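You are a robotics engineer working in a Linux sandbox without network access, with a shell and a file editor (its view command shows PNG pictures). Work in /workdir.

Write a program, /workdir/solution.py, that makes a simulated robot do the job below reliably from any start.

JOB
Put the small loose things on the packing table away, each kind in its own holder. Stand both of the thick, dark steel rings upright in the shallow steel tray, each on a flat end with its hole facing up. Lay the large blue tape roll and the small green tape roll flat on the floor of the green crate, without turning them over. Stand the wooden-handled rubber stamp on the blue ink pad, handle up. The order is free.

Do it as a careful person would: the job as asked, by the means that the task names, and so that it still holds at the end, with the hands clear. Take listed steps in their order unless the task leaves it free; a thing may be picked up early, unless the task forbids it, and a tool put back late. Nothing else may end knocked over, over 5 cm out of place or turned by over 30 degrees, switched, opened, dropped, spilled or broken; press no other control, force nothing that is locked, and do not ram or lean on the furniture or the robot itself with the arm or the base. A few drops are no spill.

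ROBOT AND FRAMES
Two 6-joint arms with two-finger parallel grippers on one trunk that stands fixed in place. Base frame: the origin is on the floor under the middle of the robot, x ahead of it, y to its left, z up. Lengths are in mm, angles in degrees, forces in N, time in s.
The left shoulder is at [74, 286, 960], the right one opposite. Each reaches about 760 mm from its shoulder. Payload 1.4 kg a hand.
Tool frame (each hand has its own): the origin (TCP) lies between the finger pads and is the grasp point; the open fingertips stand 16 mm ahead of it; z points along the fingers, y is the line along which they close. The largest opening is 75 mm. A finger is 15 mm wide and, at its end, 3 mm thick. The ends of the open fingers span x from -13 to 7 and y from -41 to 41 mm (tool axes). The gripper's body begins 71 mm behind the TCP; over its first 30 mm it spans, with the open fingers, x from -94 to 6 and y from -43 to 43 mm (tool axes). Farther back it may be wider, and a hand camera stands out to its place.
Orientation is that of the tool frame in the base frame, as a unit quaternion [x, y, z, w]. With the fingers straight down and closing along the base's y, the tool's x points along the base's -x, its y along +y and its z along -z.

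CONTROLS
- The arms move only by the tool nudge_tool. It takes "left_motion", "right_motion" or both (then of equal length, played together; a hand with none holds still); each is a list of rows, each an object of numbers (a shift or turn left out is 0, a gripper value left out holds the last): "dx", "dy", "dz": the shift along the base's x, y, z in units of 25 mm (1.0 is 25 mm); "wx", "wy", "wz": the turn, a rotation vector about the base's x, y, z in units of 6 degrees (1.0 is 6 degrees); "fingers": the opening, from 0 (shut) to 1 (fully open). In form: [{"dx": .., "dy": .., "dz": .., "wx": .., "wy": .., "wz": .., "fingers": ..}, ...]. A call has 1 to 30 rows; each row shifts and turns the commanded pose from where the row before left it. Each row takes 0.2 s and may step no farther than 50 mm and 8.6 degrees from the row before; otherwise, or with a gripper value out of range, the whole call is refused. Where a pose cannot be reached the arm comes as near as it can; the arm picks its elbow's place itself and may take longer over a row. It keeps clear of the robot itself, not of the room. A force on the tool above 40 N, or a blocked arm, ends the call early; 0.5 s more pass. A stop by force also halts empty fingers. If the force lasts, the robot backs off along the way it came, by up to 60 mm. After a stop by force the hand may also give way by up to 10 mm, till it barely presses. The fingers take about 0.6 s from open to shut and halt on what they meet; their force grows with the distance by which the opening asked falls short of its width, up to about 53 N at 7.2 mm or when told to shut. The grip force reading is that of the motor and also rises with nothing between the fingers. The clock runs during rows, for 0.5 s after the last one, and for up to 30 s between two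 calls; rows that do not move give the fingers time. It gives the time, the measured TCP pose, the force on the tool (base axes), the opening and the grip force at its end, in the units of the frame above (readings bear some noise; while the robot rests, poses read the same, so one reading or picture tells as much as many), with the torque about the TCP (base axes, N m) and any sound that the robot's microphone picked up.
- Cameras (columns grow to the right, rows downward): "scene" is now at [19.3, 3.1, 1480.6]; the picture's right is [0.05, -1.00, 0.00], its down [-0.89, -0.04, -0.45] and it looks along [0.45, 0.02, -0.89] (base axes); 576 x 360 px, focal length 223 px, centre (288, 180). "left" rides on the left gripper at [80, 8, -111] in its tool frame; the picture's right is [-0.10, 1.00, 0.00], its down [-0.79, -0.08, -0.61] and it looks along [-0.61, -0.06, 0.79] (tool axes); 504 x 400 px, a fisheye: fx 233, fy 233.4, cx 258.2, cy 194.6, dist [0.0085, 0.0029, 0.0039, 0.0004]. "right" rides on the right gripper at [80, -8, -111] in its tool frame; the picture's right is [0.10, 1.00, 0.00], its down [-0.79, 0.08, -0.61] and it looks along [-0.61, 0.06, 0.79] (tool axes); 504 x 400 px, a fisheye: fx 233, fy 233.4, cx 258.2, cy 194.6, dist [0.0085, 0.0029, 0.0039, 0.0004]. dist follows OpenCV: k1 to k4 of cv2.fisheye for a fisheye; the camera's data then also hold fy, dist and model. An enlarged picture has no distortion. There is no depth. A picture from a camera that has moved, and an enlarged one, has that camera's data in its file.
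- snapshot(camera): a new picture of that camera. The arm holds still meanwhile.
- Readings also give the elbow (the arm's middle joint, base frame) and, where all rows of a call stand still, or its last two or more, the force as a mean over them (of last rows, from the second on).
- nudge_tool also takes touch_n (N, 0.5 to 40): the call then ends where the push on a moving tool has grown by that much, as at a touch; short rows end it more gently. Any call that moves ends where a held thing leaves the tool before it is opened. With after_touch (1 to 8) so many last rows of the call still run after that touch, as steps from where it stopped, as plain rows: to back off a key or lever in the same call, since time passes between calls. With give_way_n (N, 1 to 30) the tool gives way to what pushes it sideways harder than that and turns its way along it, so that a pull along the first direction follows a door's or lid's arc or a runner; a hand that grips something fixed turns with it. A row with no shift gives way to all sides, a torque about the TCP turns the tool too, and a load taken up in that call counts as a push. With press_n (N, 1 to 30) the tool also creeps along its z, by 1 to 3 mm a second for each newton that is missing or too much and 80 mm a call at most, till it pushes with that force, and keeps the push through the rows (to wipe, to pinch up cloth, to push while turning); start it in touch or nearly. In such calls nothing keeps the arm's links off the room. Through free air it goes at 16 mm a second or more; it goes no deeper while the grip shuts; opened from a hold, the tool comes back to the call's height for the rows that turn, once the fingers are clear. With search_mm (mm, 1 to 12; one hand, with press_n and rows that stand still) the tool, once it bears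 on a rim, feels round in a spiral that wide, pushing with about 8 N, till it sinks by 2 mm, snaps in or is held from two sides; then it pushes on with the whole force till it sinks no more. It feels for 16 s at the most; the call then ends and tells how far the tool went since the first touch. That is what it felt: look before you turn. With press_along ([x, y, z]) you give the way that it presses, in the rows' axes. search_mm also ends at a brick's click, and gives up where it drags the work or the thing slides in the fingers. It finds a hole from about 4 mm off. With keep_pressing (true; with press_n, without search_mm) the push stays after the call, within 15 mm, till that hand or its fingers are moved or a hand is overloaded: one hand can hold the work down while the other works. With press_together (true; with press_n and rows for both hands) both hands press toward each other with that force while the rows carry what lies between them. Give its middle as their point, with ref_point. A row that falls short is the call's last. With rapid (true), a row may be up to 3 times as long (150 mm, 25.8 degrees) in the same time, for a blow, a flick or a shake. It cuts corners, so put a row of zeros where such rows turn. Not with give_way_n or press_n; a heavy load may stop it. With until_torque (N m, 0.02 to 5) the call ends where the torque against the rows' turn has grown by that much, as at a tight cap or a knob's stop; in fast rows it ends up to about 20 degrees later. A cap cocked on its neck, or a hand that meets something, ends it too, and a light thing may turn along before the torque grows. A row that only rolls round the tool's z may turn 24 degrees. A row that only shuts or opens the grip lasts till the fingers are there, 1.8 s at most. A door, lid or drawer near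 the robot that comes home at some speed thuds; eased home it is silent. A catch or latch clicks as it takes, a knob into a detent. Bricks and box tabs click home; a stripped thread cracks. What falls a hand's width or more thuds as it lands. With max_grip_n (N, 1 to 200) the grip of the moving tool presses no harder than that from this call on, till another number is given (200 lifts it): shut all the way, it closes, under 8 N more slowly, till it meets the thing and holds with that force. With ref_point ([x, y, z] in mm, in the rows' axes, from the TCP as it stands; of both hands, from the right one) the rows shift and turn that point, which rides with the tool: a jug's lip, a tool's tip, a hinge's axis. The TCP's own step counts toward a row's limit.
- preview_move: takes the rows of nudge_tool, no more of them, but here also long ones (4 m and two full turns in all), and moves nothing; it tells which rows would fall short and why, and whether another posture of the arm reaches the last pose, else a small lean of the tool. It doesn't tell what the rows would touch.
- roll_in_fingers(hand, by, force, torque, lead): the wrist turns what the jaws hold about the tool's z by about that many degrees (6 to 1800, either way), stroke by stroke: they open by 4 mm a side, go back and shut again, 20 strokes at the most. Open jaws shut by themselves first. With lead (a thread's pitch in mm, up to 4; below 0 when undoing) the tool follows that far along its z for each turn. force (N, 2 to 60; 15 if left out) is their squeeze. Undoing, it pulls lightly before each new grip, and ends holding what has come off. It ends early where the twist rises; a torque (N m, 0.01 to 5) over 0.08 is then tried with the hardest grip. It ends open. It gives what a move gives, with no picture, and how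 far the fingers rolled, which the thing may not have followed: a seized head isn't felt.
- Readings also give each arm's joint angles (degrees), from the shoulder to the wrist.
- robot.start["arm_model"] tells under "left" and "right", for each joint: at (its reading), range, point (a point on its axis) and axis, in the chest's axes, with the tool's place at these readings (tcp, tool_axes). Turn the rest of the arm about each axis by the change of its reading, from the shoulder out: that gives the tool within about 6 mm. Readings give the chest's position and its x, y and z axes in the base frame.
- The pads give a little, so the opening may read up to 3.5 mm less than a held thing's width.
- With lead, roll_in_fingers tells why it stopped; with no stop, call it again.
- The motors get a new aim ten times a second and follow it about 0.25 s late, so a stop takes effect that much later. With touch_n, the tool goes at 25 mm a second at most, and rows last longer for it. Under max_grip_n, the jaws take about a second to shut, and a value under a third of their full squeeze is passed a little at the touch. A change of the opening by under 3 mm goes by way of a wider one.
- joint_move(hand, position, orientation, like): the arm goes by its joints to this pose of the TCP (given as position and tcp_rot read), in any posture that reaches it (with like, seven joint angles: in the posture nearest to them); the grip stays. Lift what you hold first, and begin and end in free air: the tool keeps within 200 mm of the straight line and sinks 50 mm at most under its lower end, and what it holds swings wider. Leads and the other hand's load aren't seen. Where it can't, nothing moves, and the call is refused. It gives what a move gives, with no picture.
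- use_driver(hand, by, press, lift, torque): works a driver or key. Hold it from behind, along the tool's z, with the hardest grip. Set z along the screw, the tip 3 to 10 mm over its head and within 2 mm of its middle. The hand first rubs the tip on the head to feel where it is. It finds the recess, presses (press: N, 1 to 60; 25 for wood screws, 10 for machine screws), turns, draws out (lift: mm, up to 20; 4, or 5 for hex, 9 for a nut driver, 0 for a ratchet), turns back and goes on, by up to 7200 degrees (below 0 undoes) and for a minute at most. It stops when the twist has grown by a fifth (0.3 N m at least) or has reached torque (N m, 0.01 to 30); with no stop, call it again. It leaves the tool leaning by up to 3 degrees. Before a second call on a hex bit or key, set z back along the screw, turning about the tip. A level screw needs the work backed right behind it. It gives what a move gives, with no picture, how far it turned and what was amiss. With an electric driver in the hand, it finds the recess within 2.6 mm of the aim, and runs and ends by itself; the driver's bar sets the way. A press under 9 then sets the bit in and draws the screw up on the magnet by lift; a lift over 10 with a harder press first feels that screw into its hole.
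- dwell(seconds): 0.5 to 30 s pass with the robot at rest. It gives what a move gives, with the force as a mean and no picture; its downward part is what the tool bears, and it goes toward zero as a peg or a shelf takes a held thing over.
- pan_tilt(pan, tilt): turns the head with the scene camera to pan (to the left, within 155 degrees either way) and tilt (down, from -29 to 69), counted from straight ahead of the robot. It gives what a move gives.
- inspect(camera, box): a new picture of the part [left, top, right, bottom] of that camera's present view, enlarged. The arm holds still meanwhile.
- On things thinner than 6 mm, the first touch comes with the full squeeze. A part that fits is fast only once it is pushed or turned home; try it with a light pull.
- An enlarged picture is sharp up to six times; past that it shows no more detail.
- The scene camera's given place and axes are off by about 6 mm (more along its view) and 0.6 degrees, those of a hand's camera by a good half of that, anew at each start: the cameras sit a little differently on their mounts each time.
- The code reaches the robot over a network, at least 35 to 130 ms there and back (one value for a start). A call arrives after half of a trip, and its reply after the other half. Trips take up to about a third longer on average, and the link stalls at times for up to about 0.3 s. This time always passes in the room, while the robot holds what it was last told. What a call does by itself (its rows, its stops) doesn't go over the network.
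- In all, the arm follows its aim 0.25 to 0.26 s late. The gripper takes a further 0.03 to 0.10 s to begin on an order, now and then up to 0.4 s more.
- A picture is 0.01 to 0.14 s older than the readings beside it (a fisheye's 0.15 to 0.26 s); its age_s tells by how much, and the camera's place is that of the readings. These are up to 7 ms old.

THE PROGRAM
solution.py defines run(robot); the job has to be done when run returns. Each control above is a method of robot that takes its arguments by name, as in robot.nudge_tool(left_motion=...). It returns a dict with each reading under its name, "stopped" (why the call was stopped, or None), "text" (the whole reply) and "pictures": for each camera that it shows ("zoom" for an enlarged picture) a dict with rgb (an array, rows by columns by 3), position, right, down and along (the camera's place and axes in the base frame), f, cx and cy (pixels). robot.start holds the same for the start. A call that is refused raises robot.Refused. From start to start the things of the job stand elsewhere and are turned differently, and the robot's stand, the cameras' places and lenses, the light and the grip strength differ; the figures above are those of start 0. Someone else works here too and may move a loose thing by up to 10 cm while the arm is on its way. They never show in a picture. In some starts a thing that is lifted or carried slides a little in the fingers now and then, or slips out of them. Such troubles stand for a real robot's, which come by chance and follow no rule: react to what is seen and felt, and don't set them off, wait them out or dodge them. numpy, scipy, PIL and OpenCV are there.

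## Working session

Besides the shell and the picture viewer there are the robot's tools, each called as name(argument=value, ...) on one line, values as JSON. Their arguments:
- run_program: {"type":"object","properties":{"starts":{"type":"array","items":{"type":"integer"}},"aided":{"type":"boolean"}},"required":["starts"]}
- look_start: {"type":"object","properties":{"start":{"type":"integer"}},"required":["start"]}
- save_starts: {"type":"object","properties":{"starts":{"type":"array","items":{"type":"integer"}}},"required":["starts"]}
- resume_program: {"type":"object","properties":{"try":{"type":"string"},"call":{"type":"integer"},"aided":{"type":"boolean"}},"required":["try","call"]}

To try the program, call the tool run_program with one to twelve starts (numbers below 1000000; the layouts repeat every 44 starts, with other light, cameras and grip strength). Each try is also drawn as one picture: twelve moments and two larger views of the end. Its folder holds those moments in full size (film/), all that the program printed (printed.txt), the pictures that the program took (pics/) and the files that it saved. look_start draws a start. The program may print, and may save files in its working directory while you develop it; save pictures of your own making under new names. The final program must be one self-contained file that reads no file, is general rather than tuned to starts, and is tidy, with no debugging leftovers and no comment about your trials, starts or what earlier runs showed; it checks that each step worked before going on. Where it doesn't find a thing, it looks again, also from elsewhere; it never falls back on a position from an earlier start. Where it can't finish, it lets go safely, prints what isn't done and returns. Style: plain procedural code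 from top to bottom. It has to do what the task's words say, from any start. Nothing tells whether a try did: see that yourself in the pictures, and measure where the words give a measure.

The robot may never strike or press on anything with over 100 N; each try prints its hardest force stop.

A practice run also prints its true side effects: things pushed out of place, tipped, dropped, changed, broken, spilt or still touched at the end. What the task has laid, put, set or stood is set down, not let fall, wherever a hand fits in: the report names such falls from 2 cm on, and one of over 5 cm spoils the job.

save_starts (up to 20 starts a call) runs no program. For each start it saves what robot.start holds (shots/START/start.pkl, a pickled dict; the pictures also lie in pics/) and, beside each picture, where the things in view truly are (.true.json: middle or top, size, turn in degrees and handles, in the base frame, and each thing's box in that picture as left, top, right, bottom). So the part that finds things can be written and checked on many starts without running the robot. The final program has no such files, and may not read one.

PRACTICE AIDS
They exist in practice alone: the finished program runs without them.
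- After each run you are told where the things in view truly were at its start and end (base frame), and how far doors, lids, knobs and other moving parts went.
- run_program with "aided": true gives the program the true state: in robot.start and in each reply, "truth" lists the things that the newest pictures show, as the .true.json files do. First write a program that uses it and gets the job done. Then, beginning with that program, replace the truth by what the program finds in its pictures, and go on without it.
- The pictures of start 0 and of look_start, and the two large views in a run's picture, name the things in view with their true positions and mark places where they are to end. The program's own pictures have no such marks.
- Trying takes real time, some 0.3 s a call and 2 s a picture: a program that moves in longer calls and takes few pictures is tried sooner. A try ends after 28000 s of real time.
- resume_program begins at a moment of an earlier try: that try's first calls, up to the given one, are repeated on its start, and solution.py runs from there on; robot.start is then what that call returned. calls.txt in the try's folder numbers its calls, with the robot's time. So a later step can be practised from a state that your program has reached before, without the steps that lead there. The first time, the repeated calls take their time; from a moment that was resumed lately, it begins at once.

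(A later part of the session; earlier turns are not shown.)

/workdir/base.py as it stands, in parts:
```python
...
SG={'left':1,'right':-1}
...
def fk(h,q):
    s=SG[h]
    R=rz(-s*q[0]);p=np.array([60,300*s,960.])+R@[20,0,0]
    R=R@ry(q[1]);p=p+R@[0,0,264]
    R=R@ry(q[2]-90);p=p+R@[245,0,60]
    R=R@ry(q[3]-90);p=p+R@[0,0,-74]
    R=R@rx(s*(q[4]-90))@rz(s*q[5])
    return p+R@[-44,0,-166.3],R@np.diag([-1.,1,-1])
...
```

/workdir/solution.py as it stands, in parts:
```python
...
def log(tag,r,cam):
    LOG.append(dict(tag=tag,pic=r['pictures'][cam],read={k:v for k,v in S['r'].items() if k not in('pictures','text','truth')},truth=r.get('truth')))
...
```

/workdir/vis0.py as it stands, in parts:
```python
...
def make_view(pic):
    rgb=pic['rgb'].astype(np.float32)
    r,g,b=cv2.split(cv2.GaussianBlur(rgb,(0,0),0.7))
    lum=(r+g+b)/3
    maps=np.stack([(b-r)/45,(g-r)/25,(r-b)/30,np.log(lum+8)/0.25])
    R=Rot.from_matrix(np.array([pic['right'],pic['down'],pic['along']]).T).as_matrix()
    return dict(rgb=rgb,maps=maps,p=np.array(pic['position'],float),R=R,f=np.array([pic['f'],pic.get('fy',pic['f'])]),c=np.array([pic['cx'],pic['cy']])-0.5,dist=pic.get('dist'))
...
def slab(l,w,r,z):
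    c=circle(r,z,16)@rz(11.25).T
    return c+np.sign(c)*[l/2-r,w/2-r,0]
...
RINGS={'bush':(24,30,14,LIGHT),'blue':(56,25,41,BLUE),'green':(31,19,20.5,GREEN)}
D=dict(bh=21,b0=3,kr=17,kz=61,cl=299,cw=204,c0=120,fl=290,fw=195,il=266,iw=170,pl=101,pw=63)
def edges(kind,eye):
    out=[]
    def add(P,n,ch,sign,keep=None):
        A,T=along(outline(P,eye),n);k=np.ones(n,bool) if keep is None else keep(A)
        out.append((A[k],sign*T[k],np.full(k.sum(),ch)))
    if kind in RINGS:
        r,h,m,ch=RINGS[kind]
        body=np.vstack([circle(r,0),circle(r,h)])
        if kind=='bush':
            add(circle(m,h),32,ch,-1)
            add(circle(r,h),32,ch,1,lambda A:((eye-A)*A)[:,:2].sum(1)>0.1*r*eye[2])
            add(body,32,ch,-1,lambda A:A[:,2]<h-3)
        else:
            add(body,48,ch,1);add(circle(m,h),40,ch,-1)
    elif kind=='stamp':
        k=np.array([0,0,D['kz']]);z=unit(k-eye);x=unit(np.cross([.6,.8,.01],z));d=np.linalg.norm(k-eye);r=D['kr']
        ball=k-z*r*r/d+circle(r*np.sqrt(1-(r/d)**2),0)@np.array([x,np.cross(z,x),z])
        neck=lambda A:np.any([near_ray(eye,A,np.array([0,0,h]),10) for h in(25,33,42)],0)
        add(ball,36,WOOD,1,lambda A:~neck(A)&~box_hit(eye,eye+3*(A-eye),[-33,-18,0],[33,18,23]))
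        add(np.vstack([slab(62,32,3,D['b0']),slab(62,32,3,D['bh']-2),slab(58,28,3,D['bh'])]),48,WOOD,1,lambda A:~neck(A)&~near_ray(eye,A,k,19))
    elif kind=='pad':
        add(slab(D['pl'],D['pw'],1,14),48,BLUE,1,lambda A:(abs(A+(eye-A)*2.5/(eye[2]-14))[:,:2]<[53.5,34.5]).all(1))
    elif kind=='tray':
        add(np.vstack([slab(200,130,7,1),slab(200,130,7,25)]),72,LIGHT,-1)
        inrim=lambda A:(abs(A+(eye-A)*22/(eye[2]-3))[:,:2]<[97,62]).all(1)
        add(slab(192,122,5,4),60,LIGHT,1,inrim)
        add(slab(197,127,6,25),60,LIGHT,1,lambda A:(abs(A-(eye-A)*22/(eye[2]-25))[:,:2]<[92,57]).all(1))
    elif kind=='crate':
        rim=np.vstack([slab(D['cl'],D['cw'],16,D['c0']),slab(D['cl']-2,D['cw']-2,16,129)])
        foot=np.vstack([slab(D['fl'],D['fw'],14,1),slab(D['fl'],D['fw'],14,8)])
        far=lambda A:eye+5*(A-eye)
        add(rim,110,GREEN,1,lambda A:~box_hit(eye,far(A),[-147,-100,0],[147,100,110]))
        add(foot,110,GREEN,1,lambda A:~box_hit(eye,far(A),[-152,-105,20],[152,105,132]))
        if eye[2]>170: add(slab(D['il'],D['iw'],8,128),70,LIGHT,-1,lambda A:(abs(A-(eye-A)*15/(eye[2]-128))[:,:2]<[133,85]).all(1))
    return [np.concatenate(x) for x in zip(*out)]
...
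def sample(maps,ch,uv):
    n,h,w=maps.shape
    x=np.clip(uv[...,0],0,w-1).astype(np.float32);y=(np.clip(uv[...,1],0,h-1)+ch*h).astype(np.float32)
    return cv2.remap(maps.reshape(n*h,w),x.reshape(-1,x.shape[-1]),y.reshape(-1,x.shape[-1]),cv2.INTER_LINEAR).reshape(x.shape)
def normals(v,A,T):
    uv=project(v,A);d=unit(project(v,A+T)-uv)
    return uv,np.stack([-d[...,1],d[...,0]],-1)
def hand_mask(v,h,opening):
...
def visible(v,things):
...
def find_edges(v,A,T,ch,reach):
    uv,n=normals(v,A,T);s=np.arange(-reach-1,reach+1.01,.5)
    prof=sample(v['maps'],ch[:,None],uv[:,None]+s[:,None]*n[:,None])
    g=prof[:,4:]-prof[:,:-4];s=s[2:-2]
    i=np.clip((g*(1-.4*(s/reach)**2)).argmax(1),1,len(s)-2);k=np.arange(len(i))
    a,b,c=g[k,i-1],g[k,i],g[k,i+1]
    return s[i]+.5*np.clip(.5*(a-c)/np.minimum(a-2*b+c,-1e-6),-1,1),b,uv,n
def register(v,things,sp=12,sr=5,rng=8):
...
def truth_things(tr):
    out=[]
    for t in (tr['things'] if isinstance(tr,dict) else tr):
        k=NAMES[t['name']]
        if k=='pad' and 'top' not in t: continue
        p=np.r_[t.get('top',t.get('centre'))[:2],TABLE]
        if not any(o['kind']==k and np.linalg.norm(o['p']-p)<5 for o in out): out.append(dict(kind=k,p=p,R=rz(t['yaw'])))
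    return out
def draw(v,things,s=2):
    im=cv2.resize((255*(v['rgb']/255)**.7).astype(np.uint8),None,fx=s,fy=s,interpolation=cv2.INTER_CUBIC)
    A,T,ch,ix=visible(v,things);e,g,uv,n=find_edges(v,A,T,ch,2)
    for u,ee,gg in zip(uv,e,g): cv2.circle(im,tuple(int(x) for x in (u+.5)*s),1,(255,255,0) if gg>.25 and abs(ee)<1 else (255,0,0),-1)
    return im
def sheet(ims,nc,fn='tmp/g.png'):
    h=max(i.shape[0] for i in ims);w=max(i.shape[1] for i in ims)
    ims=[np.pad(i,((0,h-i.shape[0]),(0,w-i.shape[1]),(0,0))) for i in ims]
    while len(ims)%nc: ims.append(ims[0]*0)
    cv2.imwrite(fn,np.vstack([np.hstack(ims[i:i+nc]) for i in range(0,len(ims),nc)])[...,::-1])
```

View /workdir/tmp/a0.png

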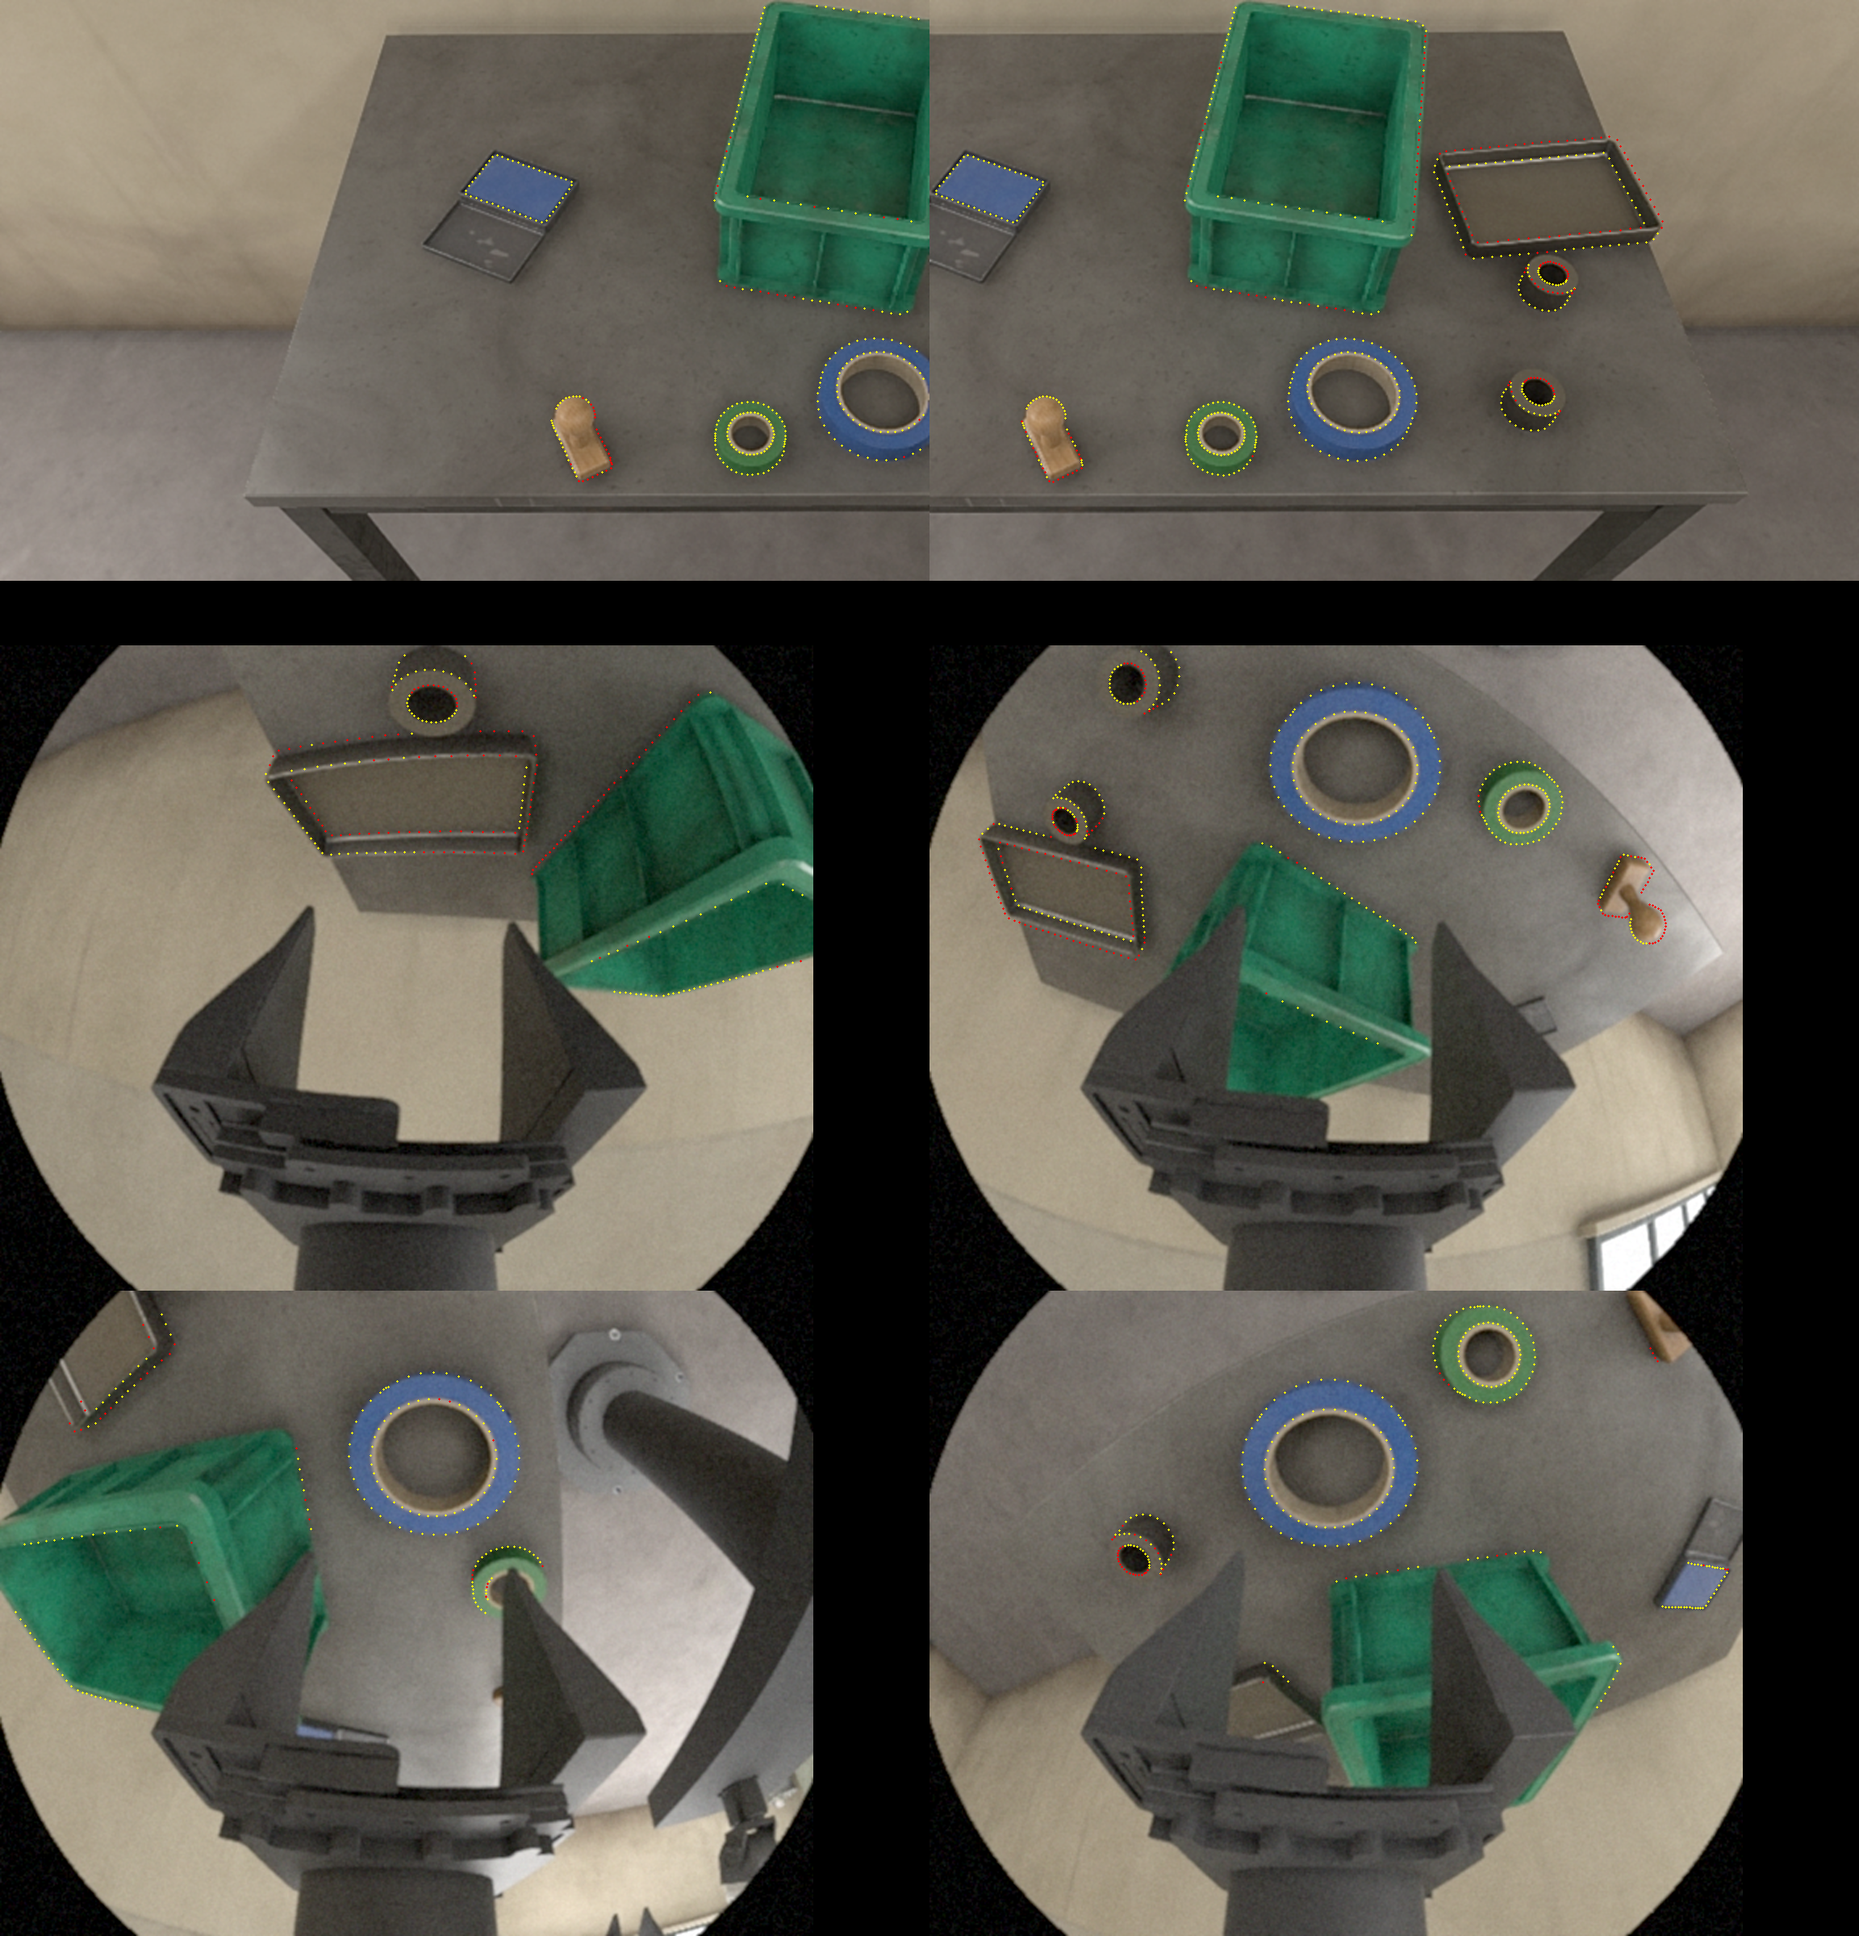

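```bash
cd /workdir; cat > t2.py <<'E'
from vis0 import *
from scipy.optimize import least_squares
np.set_printoptions(precision=1,suppress=True,linewidth=200)
O=pickle.load(open('tmp/poses.pkl','rb'))
for s in O:
  for h in SG:
    D_=[d for d in O[s] if d[0]==h and d[7]>.5]
    def res(x,raw=False):
        out=[]
        for _,q,p0,R0,p1,R1,C,g,p,R in D_:
            pf,Rf=fk(h,q);pt,Rt=fk(h,q+x[:6])
            cp=(p0-pf)@Rf+x[6:9];cR=Rot.from_rotvec(np.radians(x[9:12])).as_matrix()@Rf.T@R0
            e=np.r_[p1-(pt+Rt@cp),np.degrees(Rot.from_matrix(R1@(Rt@cR).T).as_rotvec())]
            out.append(e if raw else np.linalg.cholesky(np.linalg.inv(C+np.diag([1,1,1,.04,.04,.04]))).T@e)
        return np.array(out) if raw else np.r_[np.concatenate(out),x[:6]/3,x[6:9]/2,x[9:]/.3]
    r=least_squares(res,np.zeros(12))
    print(s,h,r.x,'rms',np.sqrt((res(r.x,True)**2).mean(0)))
    print(res(r.x,True))
E
python3 t2.py; python3 -c "
import pickle
for s in range(12):
    d=pickle.load(open(f'shots/{s}/start.pkl','rb'))
    print([(p['f'],p['cx'],p['cy'],p.get('dist')) for p in d['pictures'].values()])
"; python3 -c "
from vis0 import *
L=pickle.load(open('runs/006_start11/log.pkl','rb'));th=truth_things(L[0]['truth']);ims=[]
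for i in [4,6,8,9,18,27,28,30]:
    l=L[i];v=make_view(l['pic']);h=l['tag']
    if h in SG: v['mask']=hand_mask(v,h,75);register(v,th)
    else: register(v,th,8,1,2)
    ims.append(draw(v,th))
sheet(ims[:4],2,'tmp/g.png');sheet(ims[4:],2,'tmp/g1.png')
"
```

```text
0 left [-0.1 -0.7  1.  -1.4 -1.3 -1.6  4.   1.5 -5.4  0.4 -0.2 -0. ] rms [1.3 1.4 2.4 0.3 0.2 0.2]
[[-0.7  1.5 -3.1  0.1 -0.1 -0.2]
 [-1.2 -1.4 -1.8  0.3 -0.  -0. ]
 [ 0.7  0.1  0.  -0.1 -0.1 -0. ]
 [ 1.4 -0.8  2.7  0.3  0.3  0. ]
 [-1.   1.8 -2.5 -0.6 -0.4  0.1]
 [-1.1 -2.4  2.3  0.3 -0.   0.6]
 [-2.5  0.1  3.   0.2 -0.3 -0. ]]
0 right [ 1.  -2.7  3.7 -4.5  1.2 -0.2 -2.8  3.3  2.5  0.4  0.2 -0.2] rms [2.  2.  2.4 0.5 0.5 0.3]
[[ 3.2  1.6  2.2 -0.5  1.  -0.1]
 [-2.7  0.1 -0.9 -0.2 -0.2 -0.6]
 [-2.4 -3.6 -2.3  0.6 -0.2  0.2]
 [-1.   0.6  3.7 -0.3 -0.4 -0.4]
 [-2.   1.6 -1.3 -0.1 -0.3  0.1]
 [-0.  -2.6 -3.7  0.9  0.1  0.2]
 [ 1.5  1.8 -1.5 -0.1  0.8  0.2]
 [ 0.5  2.3  2.2 -0.3 -0.4 -0. ]]
14 left [-0.5  2.3 -3.   1.9 -0.2  1.  -1.4 -0.8 -0.1 -0.   0.1  0. ] rms [1.2 1.2 0.6 0.1 0.1 0.1]
[[ 1.9  0.9 -0.6  0.2  0.1  0. ]
 [ 0.1 -0.8  0.6  0.1 -0.1  0.1]
 [-1.  -1.7  0.6 -0.  -0.1 -0.2]]
14 right [ 0.3  1.1 -1.4  1.3  0.4 -2.  -2.9  2.3 -2.3  0.2 -0.  -0.1] rms [1.8 3.2 2.7 0.4 0.5 0.4]
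[[ 0.2  0.2 -0.2  0.3 -0.   0. ]
 [-0.1  5.5  4.2 -0.6  0.4 -0.9]
 [ 3.2  5.1  3.2 -0.8  0.7  0.3]
 [-0.7  1.8  3.2 -0.3  0.7 -0.2]
 [ 2.7 -0.  -0.1  0.1 -0.1 -0. ]
 [ 1.3 -1.6 -2.2 -0.1 -0.4  0. ]]
11 left [-1.7  3.2 -3.1  3.3 -1.6 -1.6  1.2 -2.  -2.5  0.5 -0.1  0.1] rms [1.1 3.1 2.1 0.4 0.2 0.3]
[[ 0.8  1.6  0.8  0.5  0.1  0.1]
 [ 0.8  2.1  1.7  0.5 -0.3 -0.1]
 [ 1.1  0.5  1.7  0.7  0.   0.5]
 [ 0.1  3.8 -2.1  0.1  0.4 -0.4]
 [ 0.6 -1.3  0.3  0.3 -0.  -0.1]
 [ 1.3  2.3 -0.8 -0.2 -0.3 -0.3]
 [-1.6 -0.3 -1.  -0.  -0.5  0.5]
 [ 0.   0.6 -3.6 -0.1  0.2 -0.3]
 [ 1.3 -3.7  0.4 -0.  -0.2 -0.2]
 [ 1.1 -2.1  2.3 -0.  -0.3  0. ]
 [ 1.9 -7.6  3.1  0.8 -0.1  0.3]
 [ 0.8 -3.2 -3.4 -0.5 -0.  -0.4]]
11 right [-2.   2.6 -2.5  2.8 -1.8 -0.5  3.1 -3.  -2.1  0.2  0.2  0.1] rms [2.  3.3 2.1 0.5 0.4 0.1]
[[ 2.9  0.6 -2.8  0.4  0.3 -0.1]
 [ 2.   0.9  0.2  0.2  0.1 -0.1]
 [-2.2  9.   2.6 -1.3 -0.5 -0.2]
 [ 3.4  0.2 -4.4  0.6  0.5  0.1]
 [ 1.5  0.9  1.6 -0.4  0.1 -0.1]
 [-0.1 -0.3  0.8  0.1 -0.4 -0. ]
 [-1.8  0.7  0.8 -0.4 -0.7  0.2]
 [ 0.1 -3.5 -1.4  0.1  0.1  0.2]
 [-1.4 -1.7  0.8 -0.1  0.  -0.1]]
[(223.0, 288.0, 180.0, None), (233.0, 258.2, 194.6, array([0.0085, 0.0029, 0.0039, 0.0004])), (233.0, 258.2, 194.6, array([0.0085, 0.0029, 0.0039, 0.0004]))]
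[(273.7, 288.0, 180.0, None), (233.0, 258.2, 194.6, array([0.0085, 0.0029, 0.0039, 0.0004])), (233.0, 258.2, 194.6, array([0.0085, 0.0029, 0.0039, 0.0004]))]
[(253.5, 288.0, 180.0, None), (233.0, 258.2, 194.6, array([0.0085, 0.0029, 0.0039, 0.0004])), (233.0, 258.2, 194.6, array([0.0085, 0.0029, 0.0039, 0.0004]))]
[(244.5, 288.0, 180.0, None), (233.0, 258.2, 194.6, array([0.0085, 0.0029, 0.0039, 0.0004])), (233.0, 258.2, 194.6, array([0.0085, 0.0029, 0.0039, 0.0004]))]
[(296.5, 288.0, 180.0, None), (233.0, 258.2, 194.6, array([0.0085, 0.0029, 0.0039, 0.0004])), (233.0, 258.2, 194.6, array([0.0085, 0.0029, 0.0039, 0.0004]))]
[(248.1, 288.0, 180.0, None), (233.0, 258.2, 194.6, array([0.0085, 0.0029, 0.0039, 0.0004])), (233.0, 258.2, 194.6, array([0.0085, 0.0029, 0.0039, 0.0004]))]
[(231.1, 288.0, 180.0, None), (233.0, 258.2, 194.6, array([0.0085, 0.0029, 0.0039, 0.0004])), (233.0, 258.2, 194.6, array([0.0085, 0.0029, 0.0039, 0.0004]))]
[(258.2, 288.0, 180.0, None), (233.0, 258.2, 194.6, array([0.0085, 0.0029, 0.0039, 0.0004])), (233.0, 258.2, 194.6, array([0.0085, 0.0029, 0.0039, 0.0004]))]
[(282.2, 288.0, 180.0, None), (233.0, 258.2, 194.6, array([0.0085, 0.0029, 0.0039, 0.0004])), (233.0, 258.2, 194.6, array([0.0085, 0.0029, 0.0039, 0.0004]))]
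[(252.5, 288.0, 180.0, None), (233.0, 258.2, 194.6, array([0.0085, 0.0029, 0.0039, 0.0004])), (233.0, 258.2, 194.6, array([0.0085, 0.0029, 0.0039, 0.0004]))]
[(245.2, 288.0, 180.0, None), (233.0, 258.2, 194.6, array([0.0085, 0.0029, 0.0039, 0.0004])), (233.0, 258.2, 194.6, array([0.0085, 0.0029, 0.0039, 0.0004]))]
[(241.0, 288.0, 180.0, None), (233.0, 258.2, 194.6, array([0.0085, 0.0029, 0.0039, 0.0004])), (233.0, 258.2, 194.6, array([0.0085, 0.0029, 0.0039, 0.0004]))]
```

View /workdir/tmp/g.png

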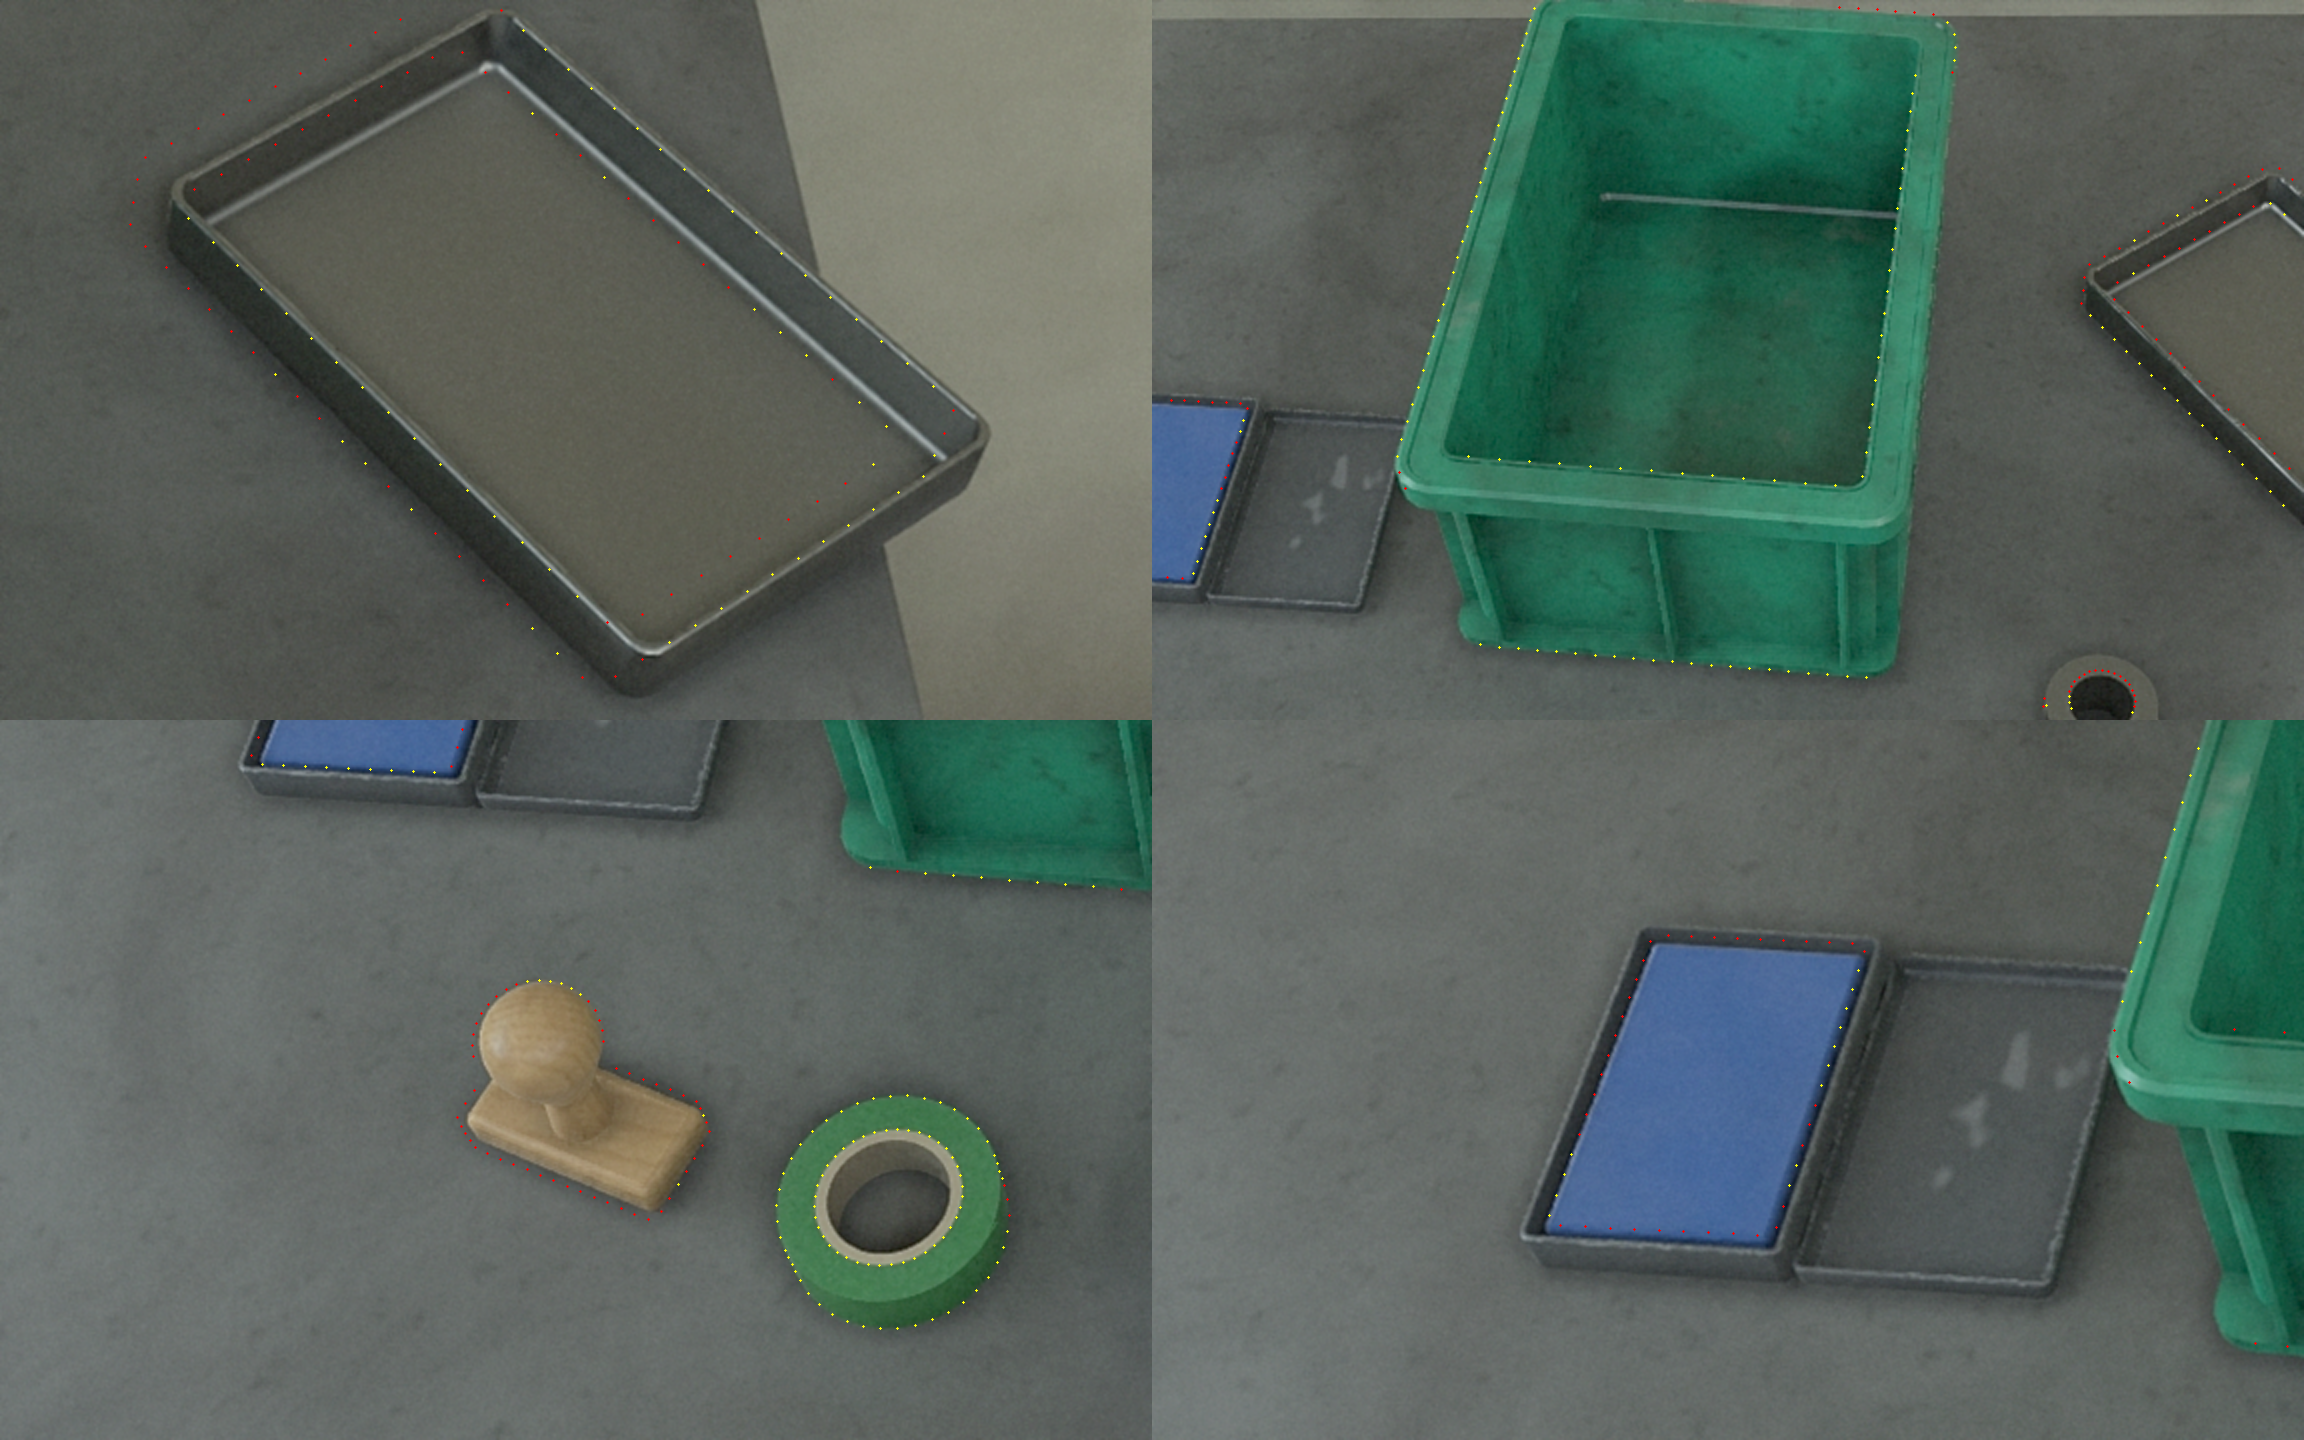

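View /workdir/tmp/g1.png

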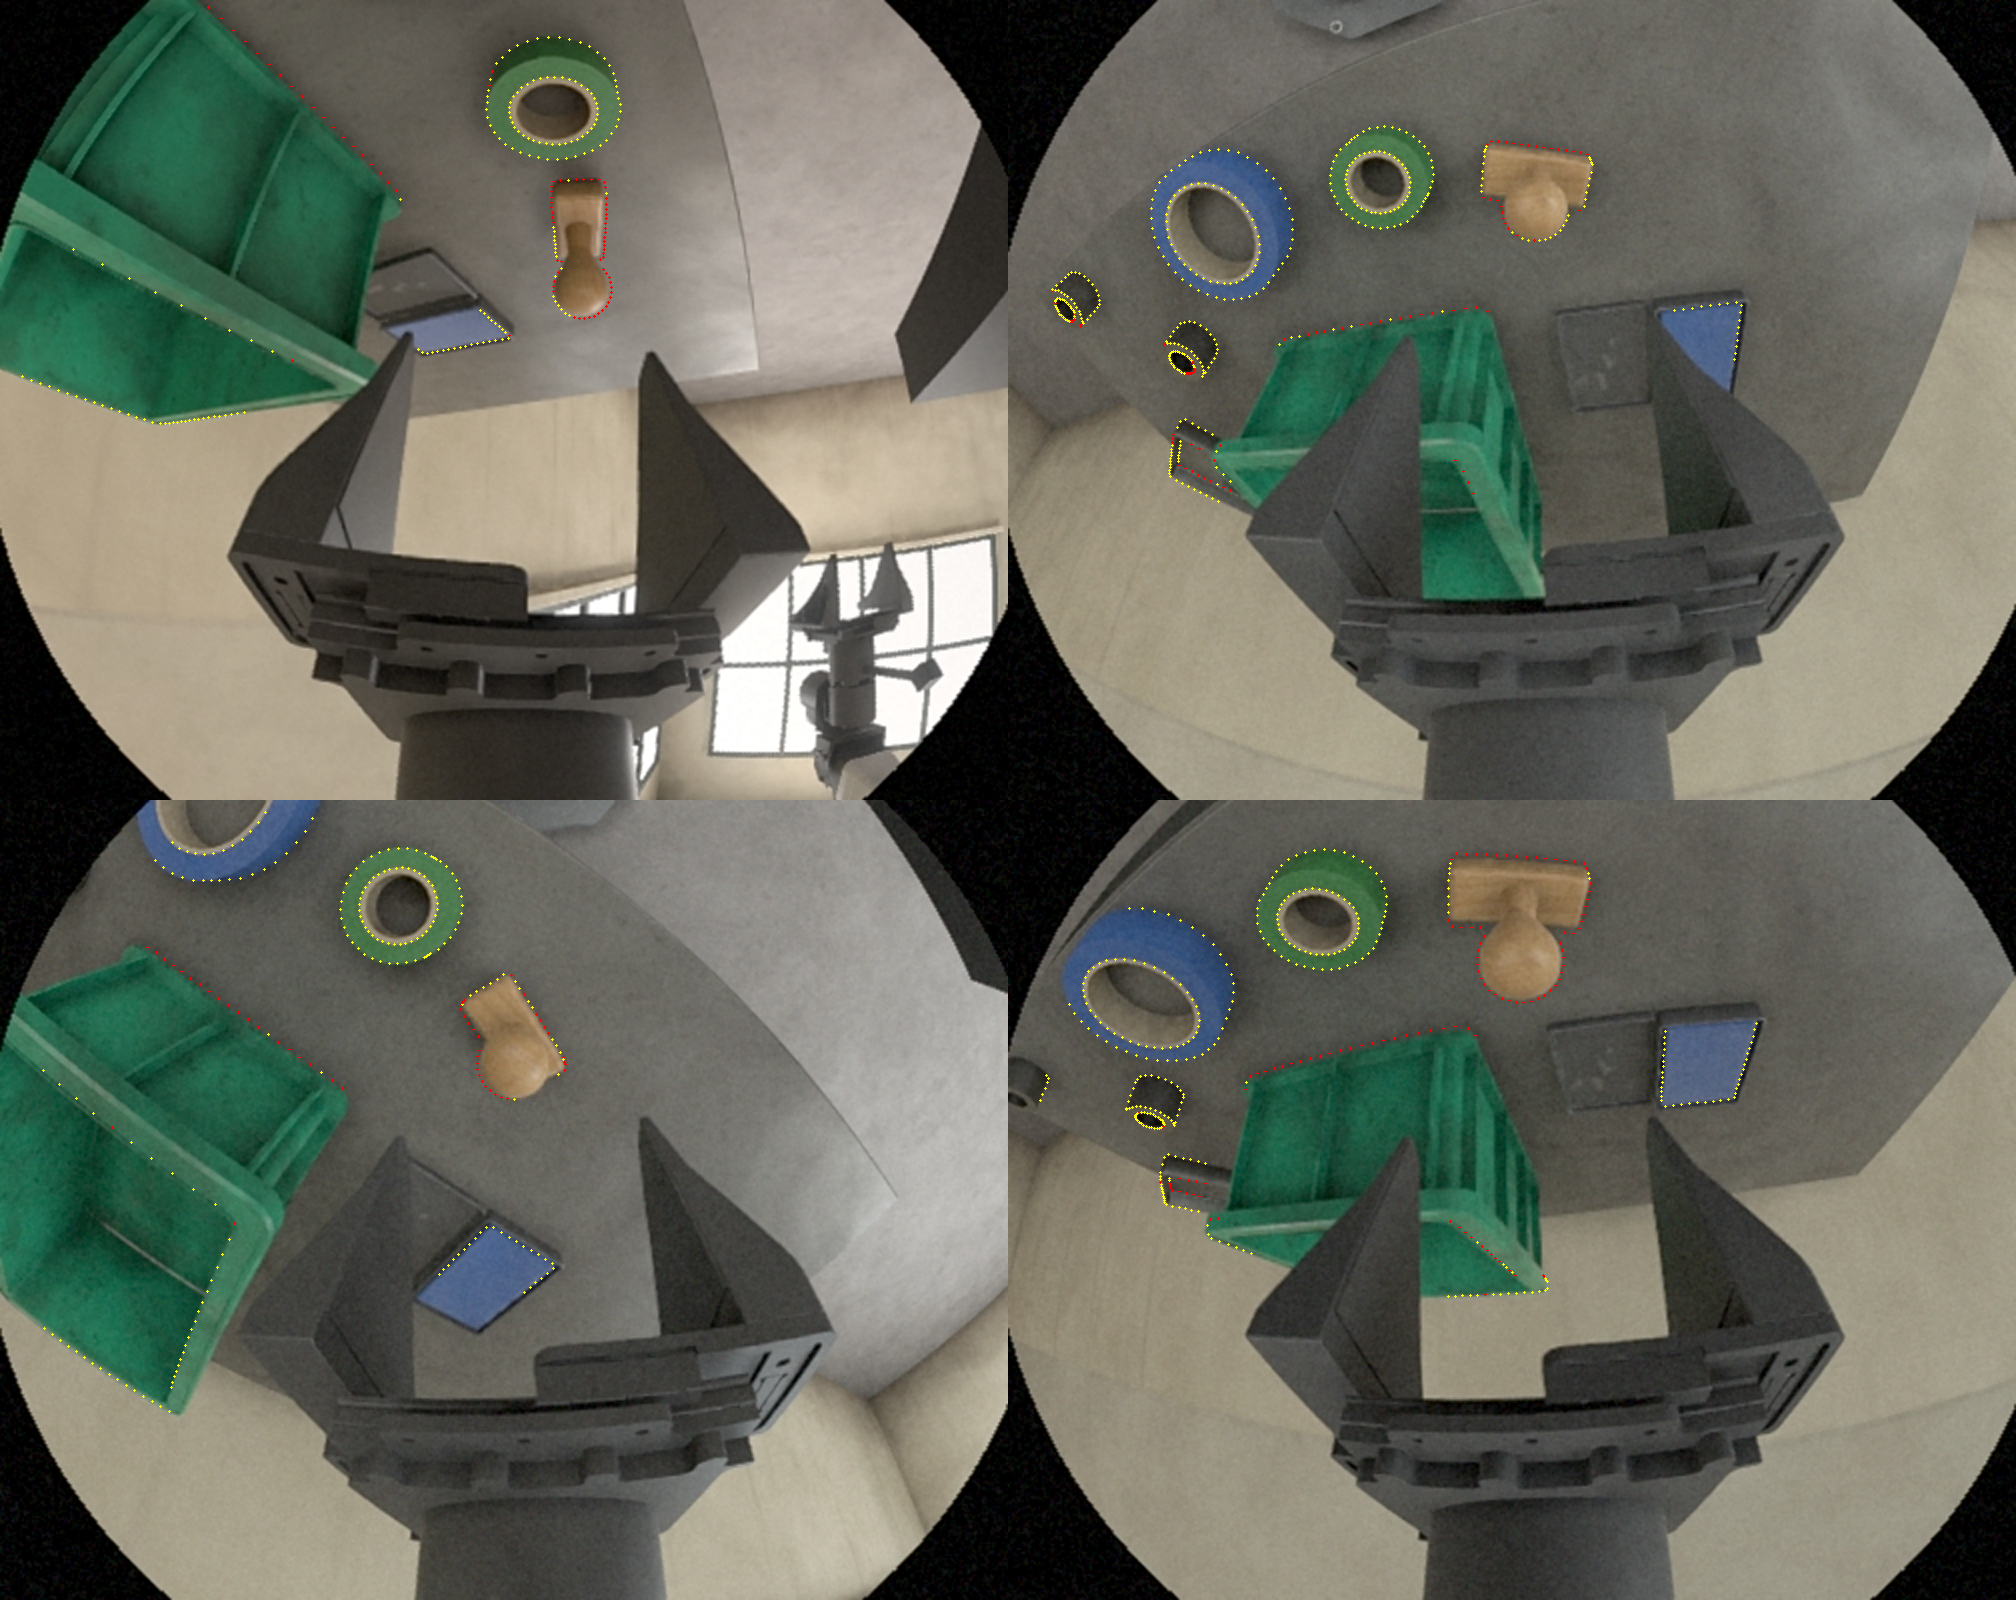

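```bash
cd /workdir; python3 - <<'E'
import re
s=open('vis0.py').read()
s=s.replace("D=dict(bh=21,b0=3,kr=17,kz=61,cl=299,cw=204,c0=120,fl=290,fw=195,il=266,iw=170,pl=101,pw=63)",
"D=dict(bh=21,b0=4,kr=15.5,kz=62,sl=60,sw=30,cl=299,cw=204,c0=120,c1=129,fl=286,fw=191,f0=1,il=266,iw=170,iz=128,pl=101,pw=63,pz=14,tl=200,tw=130,tfl=192,tfw=122,tfz=4,trl=197,trw=127,trz=25,t0=1,bushr=24,bushm=14,bushh=30,bluer=56,bluem=41,blueh=25,greenr=31,greenm=20.5,greenh=19)")
s=s.replace("r,h,m,ch=RINGS[kind]\n","ch=RINGS[kind][3];r,h,m=D[kind+'r'],D[kind+'h'],D[kind+'m']\n")
s=s.replace("slab(62,32,3,D['b0']),slab(62,32,3,D['bh']-2),slab(58,28,3,D['bh'])","slab(D['sl'],D['sw'],3,D['b0']),slab(D['sl'],D['sw'],3,D['bh']-2),slab(D['sl']-4,D['sw']-4,3,D['bh'])")
s=s.replace("D['pw'],1,14)","D['pw'],1,D['pz'])").replace("slab(200,130,7,1),slab(200,130,7,25)","slab(D['tl'],D['tw'],7,D['t0']),slab(D['tl'],D['tw'],7,25)").replace("slab(192,122,5,4)","slab(D['tfl'],D['tfw'],5,D['tfz'])").replace("slab(197,127,6,25)","slab(D['trl'],D['trw'],6,D['trz'])").replace("16,129)","16,D['c1'])").replace("D['fw'],14,1)","D['fw'],14,D['f0'])").replace("8,128),70","8,D['iz']),70")
open('vis0.py','w').write(s)
E
cat > t3.py <<'E'
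from vis0 import *
import vis0
V=[]
for s in [0,14,11]:
    L=pickle.load(open(f'runs/006_start{s}/log.pkl','rb'));th=truth_things(L[0]['truth'])
    for i,l in enumerate(L[1:],1):
        v=make_view(l['pic']);h=l['tag'];v['tag']=(s,h)
        if h in SG: v['mask']=hand_mask(v,h,75)
        elif i>2: continue
        v['p0'],v['R0']=v['p'],v['R'];v.pop('x',None);V.append((v,th,h in SG))
KEY={'stamp':'bh b0 kr kz sl sw','crate':'cl cw c0 c1 fl fw f0 il iw iz','pad':'pl pw pz','tray':'tl tw t0 tfl tfw tfz trl trw trz','bush':'bushr bushm bushh','blue':'bluer bluem blueh','green':'greenr greenm greenh'}
def score(kind):
    S=[]
    for v,th,_ in V:
        A,T,ch,ix=visible(v,[t for t in th if t['kind']==kind])
        if len(A)<3: continue
        uv,n=normals(v,A,T)
        g=sample(v['maps'],ch[None],(uv+n)[None])-sample(v['maps'],ch[None],(uv-n)[None])
        S.append(np.tanh(g[0]/1.5))
    return np.concatenate(S).mean()
for it in range(2):
    G=[]
    for v,th,hand in V:
        v['p'],v['R']=v['p0'],v['R0']
        G.append((register(v,th) if hand else register(v,th,8,1,2))[0].mean())
    print('good',np.mean(G))
    for k in KEY:
        for n in KEY[k].split():
            d0=D[n];st=.3 if k in RINGS else 1.;sc=[]
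            for d in(-1,0,1): D[n]=d0+d*st;sc.append(score(k))
            c=sc[0]-2*sc[1]+sc[2]
            D[n]=round(d0+st*(np.clip(.5*(sc[0]-sc[2])/c,-2,2) if c<0 else 1.5*np.sign(sc[2]-sc[0])),2)
    print({k:float(v) for k,v in D.items()})
# lens check
for tag in sorted({v['tag'] for v,_,_ in V}):
    out=[]
    for fs in(.98,.99,1,1.01,1.02):
        G=[]
        for v,th,hand in V:
            if v['tag']!=tag: continue
            w=dict(v,f=v['f']*fs);register(w,th,12,5,0)
            A,T,ch,ix=visible(w,th);e,g,_,_=find_edges(w,A,T,ch,2);G.append(np.exp(-e[g>.3]**2/.5).mean())
        out.append(np.mean(G))
    print(tag,np.round(out,3).tolist())
E
time python3 t3.py
```

```text
good 0.8384689752500497
{'bh': 19.0, 'b0': 6.0, 'kr': 15.430000305175781, 'kz': 61.63999938964844, 'sl': 60.70000076293945, 'sw': 28.8799991607666, 'cl': 299.32000732421875, 'cw': 204.77999877929688, 'c0': 118.5, 'c1': 128.60000610351562, 'fl': 284.6700134277344, 'fw': 189.5, 'f0': 1.399999976158142, 'il': 266.0799865722656, 'iw': 169.25, 'iz': 128.1199951171875, 'pl': 101.4800033569336, 'pw': 62.849998474121094, 'pz': 13.699999809265137, 'tl': 198.0, 'tw': 128.72999572753906, 'tfl': 192.52000427246094, 'tfw': 124.0, 'tfz': 6.0, 'trl': 198.5, 'trw': 128.5, 'trz': 23.5, 't0': 0.49000000953674316, 'bushr': 24.139999389648438, 'bushm': 13.399999618530273, 'bushh': 29.399999618530273, 'bluer': 55.9900016784668, 'bluem': 41.33000183105469, 'blueh': 24.860000610351562, 'greenr': 30.90999984741211, 'greenm': 20.729999542236328, 'greenh': 19.040000915527344}
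good 0.9022922775369902
{'bh': 18.329999923706055, 'b0': 6.099999904632568, 'kr': 15.529999732971191, 'kz': 61.54999923706055, 'sl': 61.189998626708984, 'sw': 29.040000915527344, 'cl': 300.19000244140625, 'cw': 205.72999572753906, 'c0': 116.5, 'c1': 128.3800048828125, 'fl': 284.8999938964844, 'fw': 190.72999572753906, 'f0': 1.7799999713897705, 'il': 267.5799865722656, 'iw': 168.89999389648438, 'iz': 128.3000030517578, 'pl': 101.05000305175781, 'pw': 62.790000915527344, 'pz': 13.5600004196167, 'tl': 196.0, 'tw': 126.7300033569336, 'tfl': 192.3300018310547, 'tfw': 125.7699966430664, 'tfz': 6.349999904632568, 'trl': 199.72000122070312, 'trw': 130.5, 'trz': 21.5, 't0': 0.11999999731779099, 'bushr': 24.110000610351562, 'bushm': 12.920000076293945, 'bushh': 29.200000762939453, 'bluer': 56.04999923706055, 'bluem': 41.400001525878906, 'blueh': 24.760000228881836, 'greenr': 30.889999389648438, 'greenm': 20.729999542236328, 'greenh': 19.079999923706055}
(0, 'L') [0.847, 0.853, 0.858, 0.856, 0.842]
(0, 'R') [0.783, 0.798, 0.799, 0.786, 0.774]
(0, 'left') [0.779, 0.814, 0.838, 0.818, 0.773]
(0, 'right') [0.702, 0.74, 0.76, 0.738, 0.689]
(11, 'L') [0.802, 0.819, 0.823, 0.822, 0.813]
(11, 'R') [0.761, 0.777, 0.787, 0.792, 0.784]
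(11, 'left') [0.761, 0.8, 0.833, 0.817, 0.779]
(11, 'right') [0.746, 0.777, 0.802, 0.794, 0.761]
(14, 'L') [0.865, 0.866, 0.871, 0.873, 0.867]
(14, 'R') [0.792, 0.803, 0.809, 0.814, 0.807]
(14, 'left') [0.758, 0.803, 0.817, 0.775, 0.705]
(14, 'right') [0.685, 0.728, 0.742, 0.725, 0.672]
real	0m39.101s
user	0m38.293s
sys	0m0.960s
```

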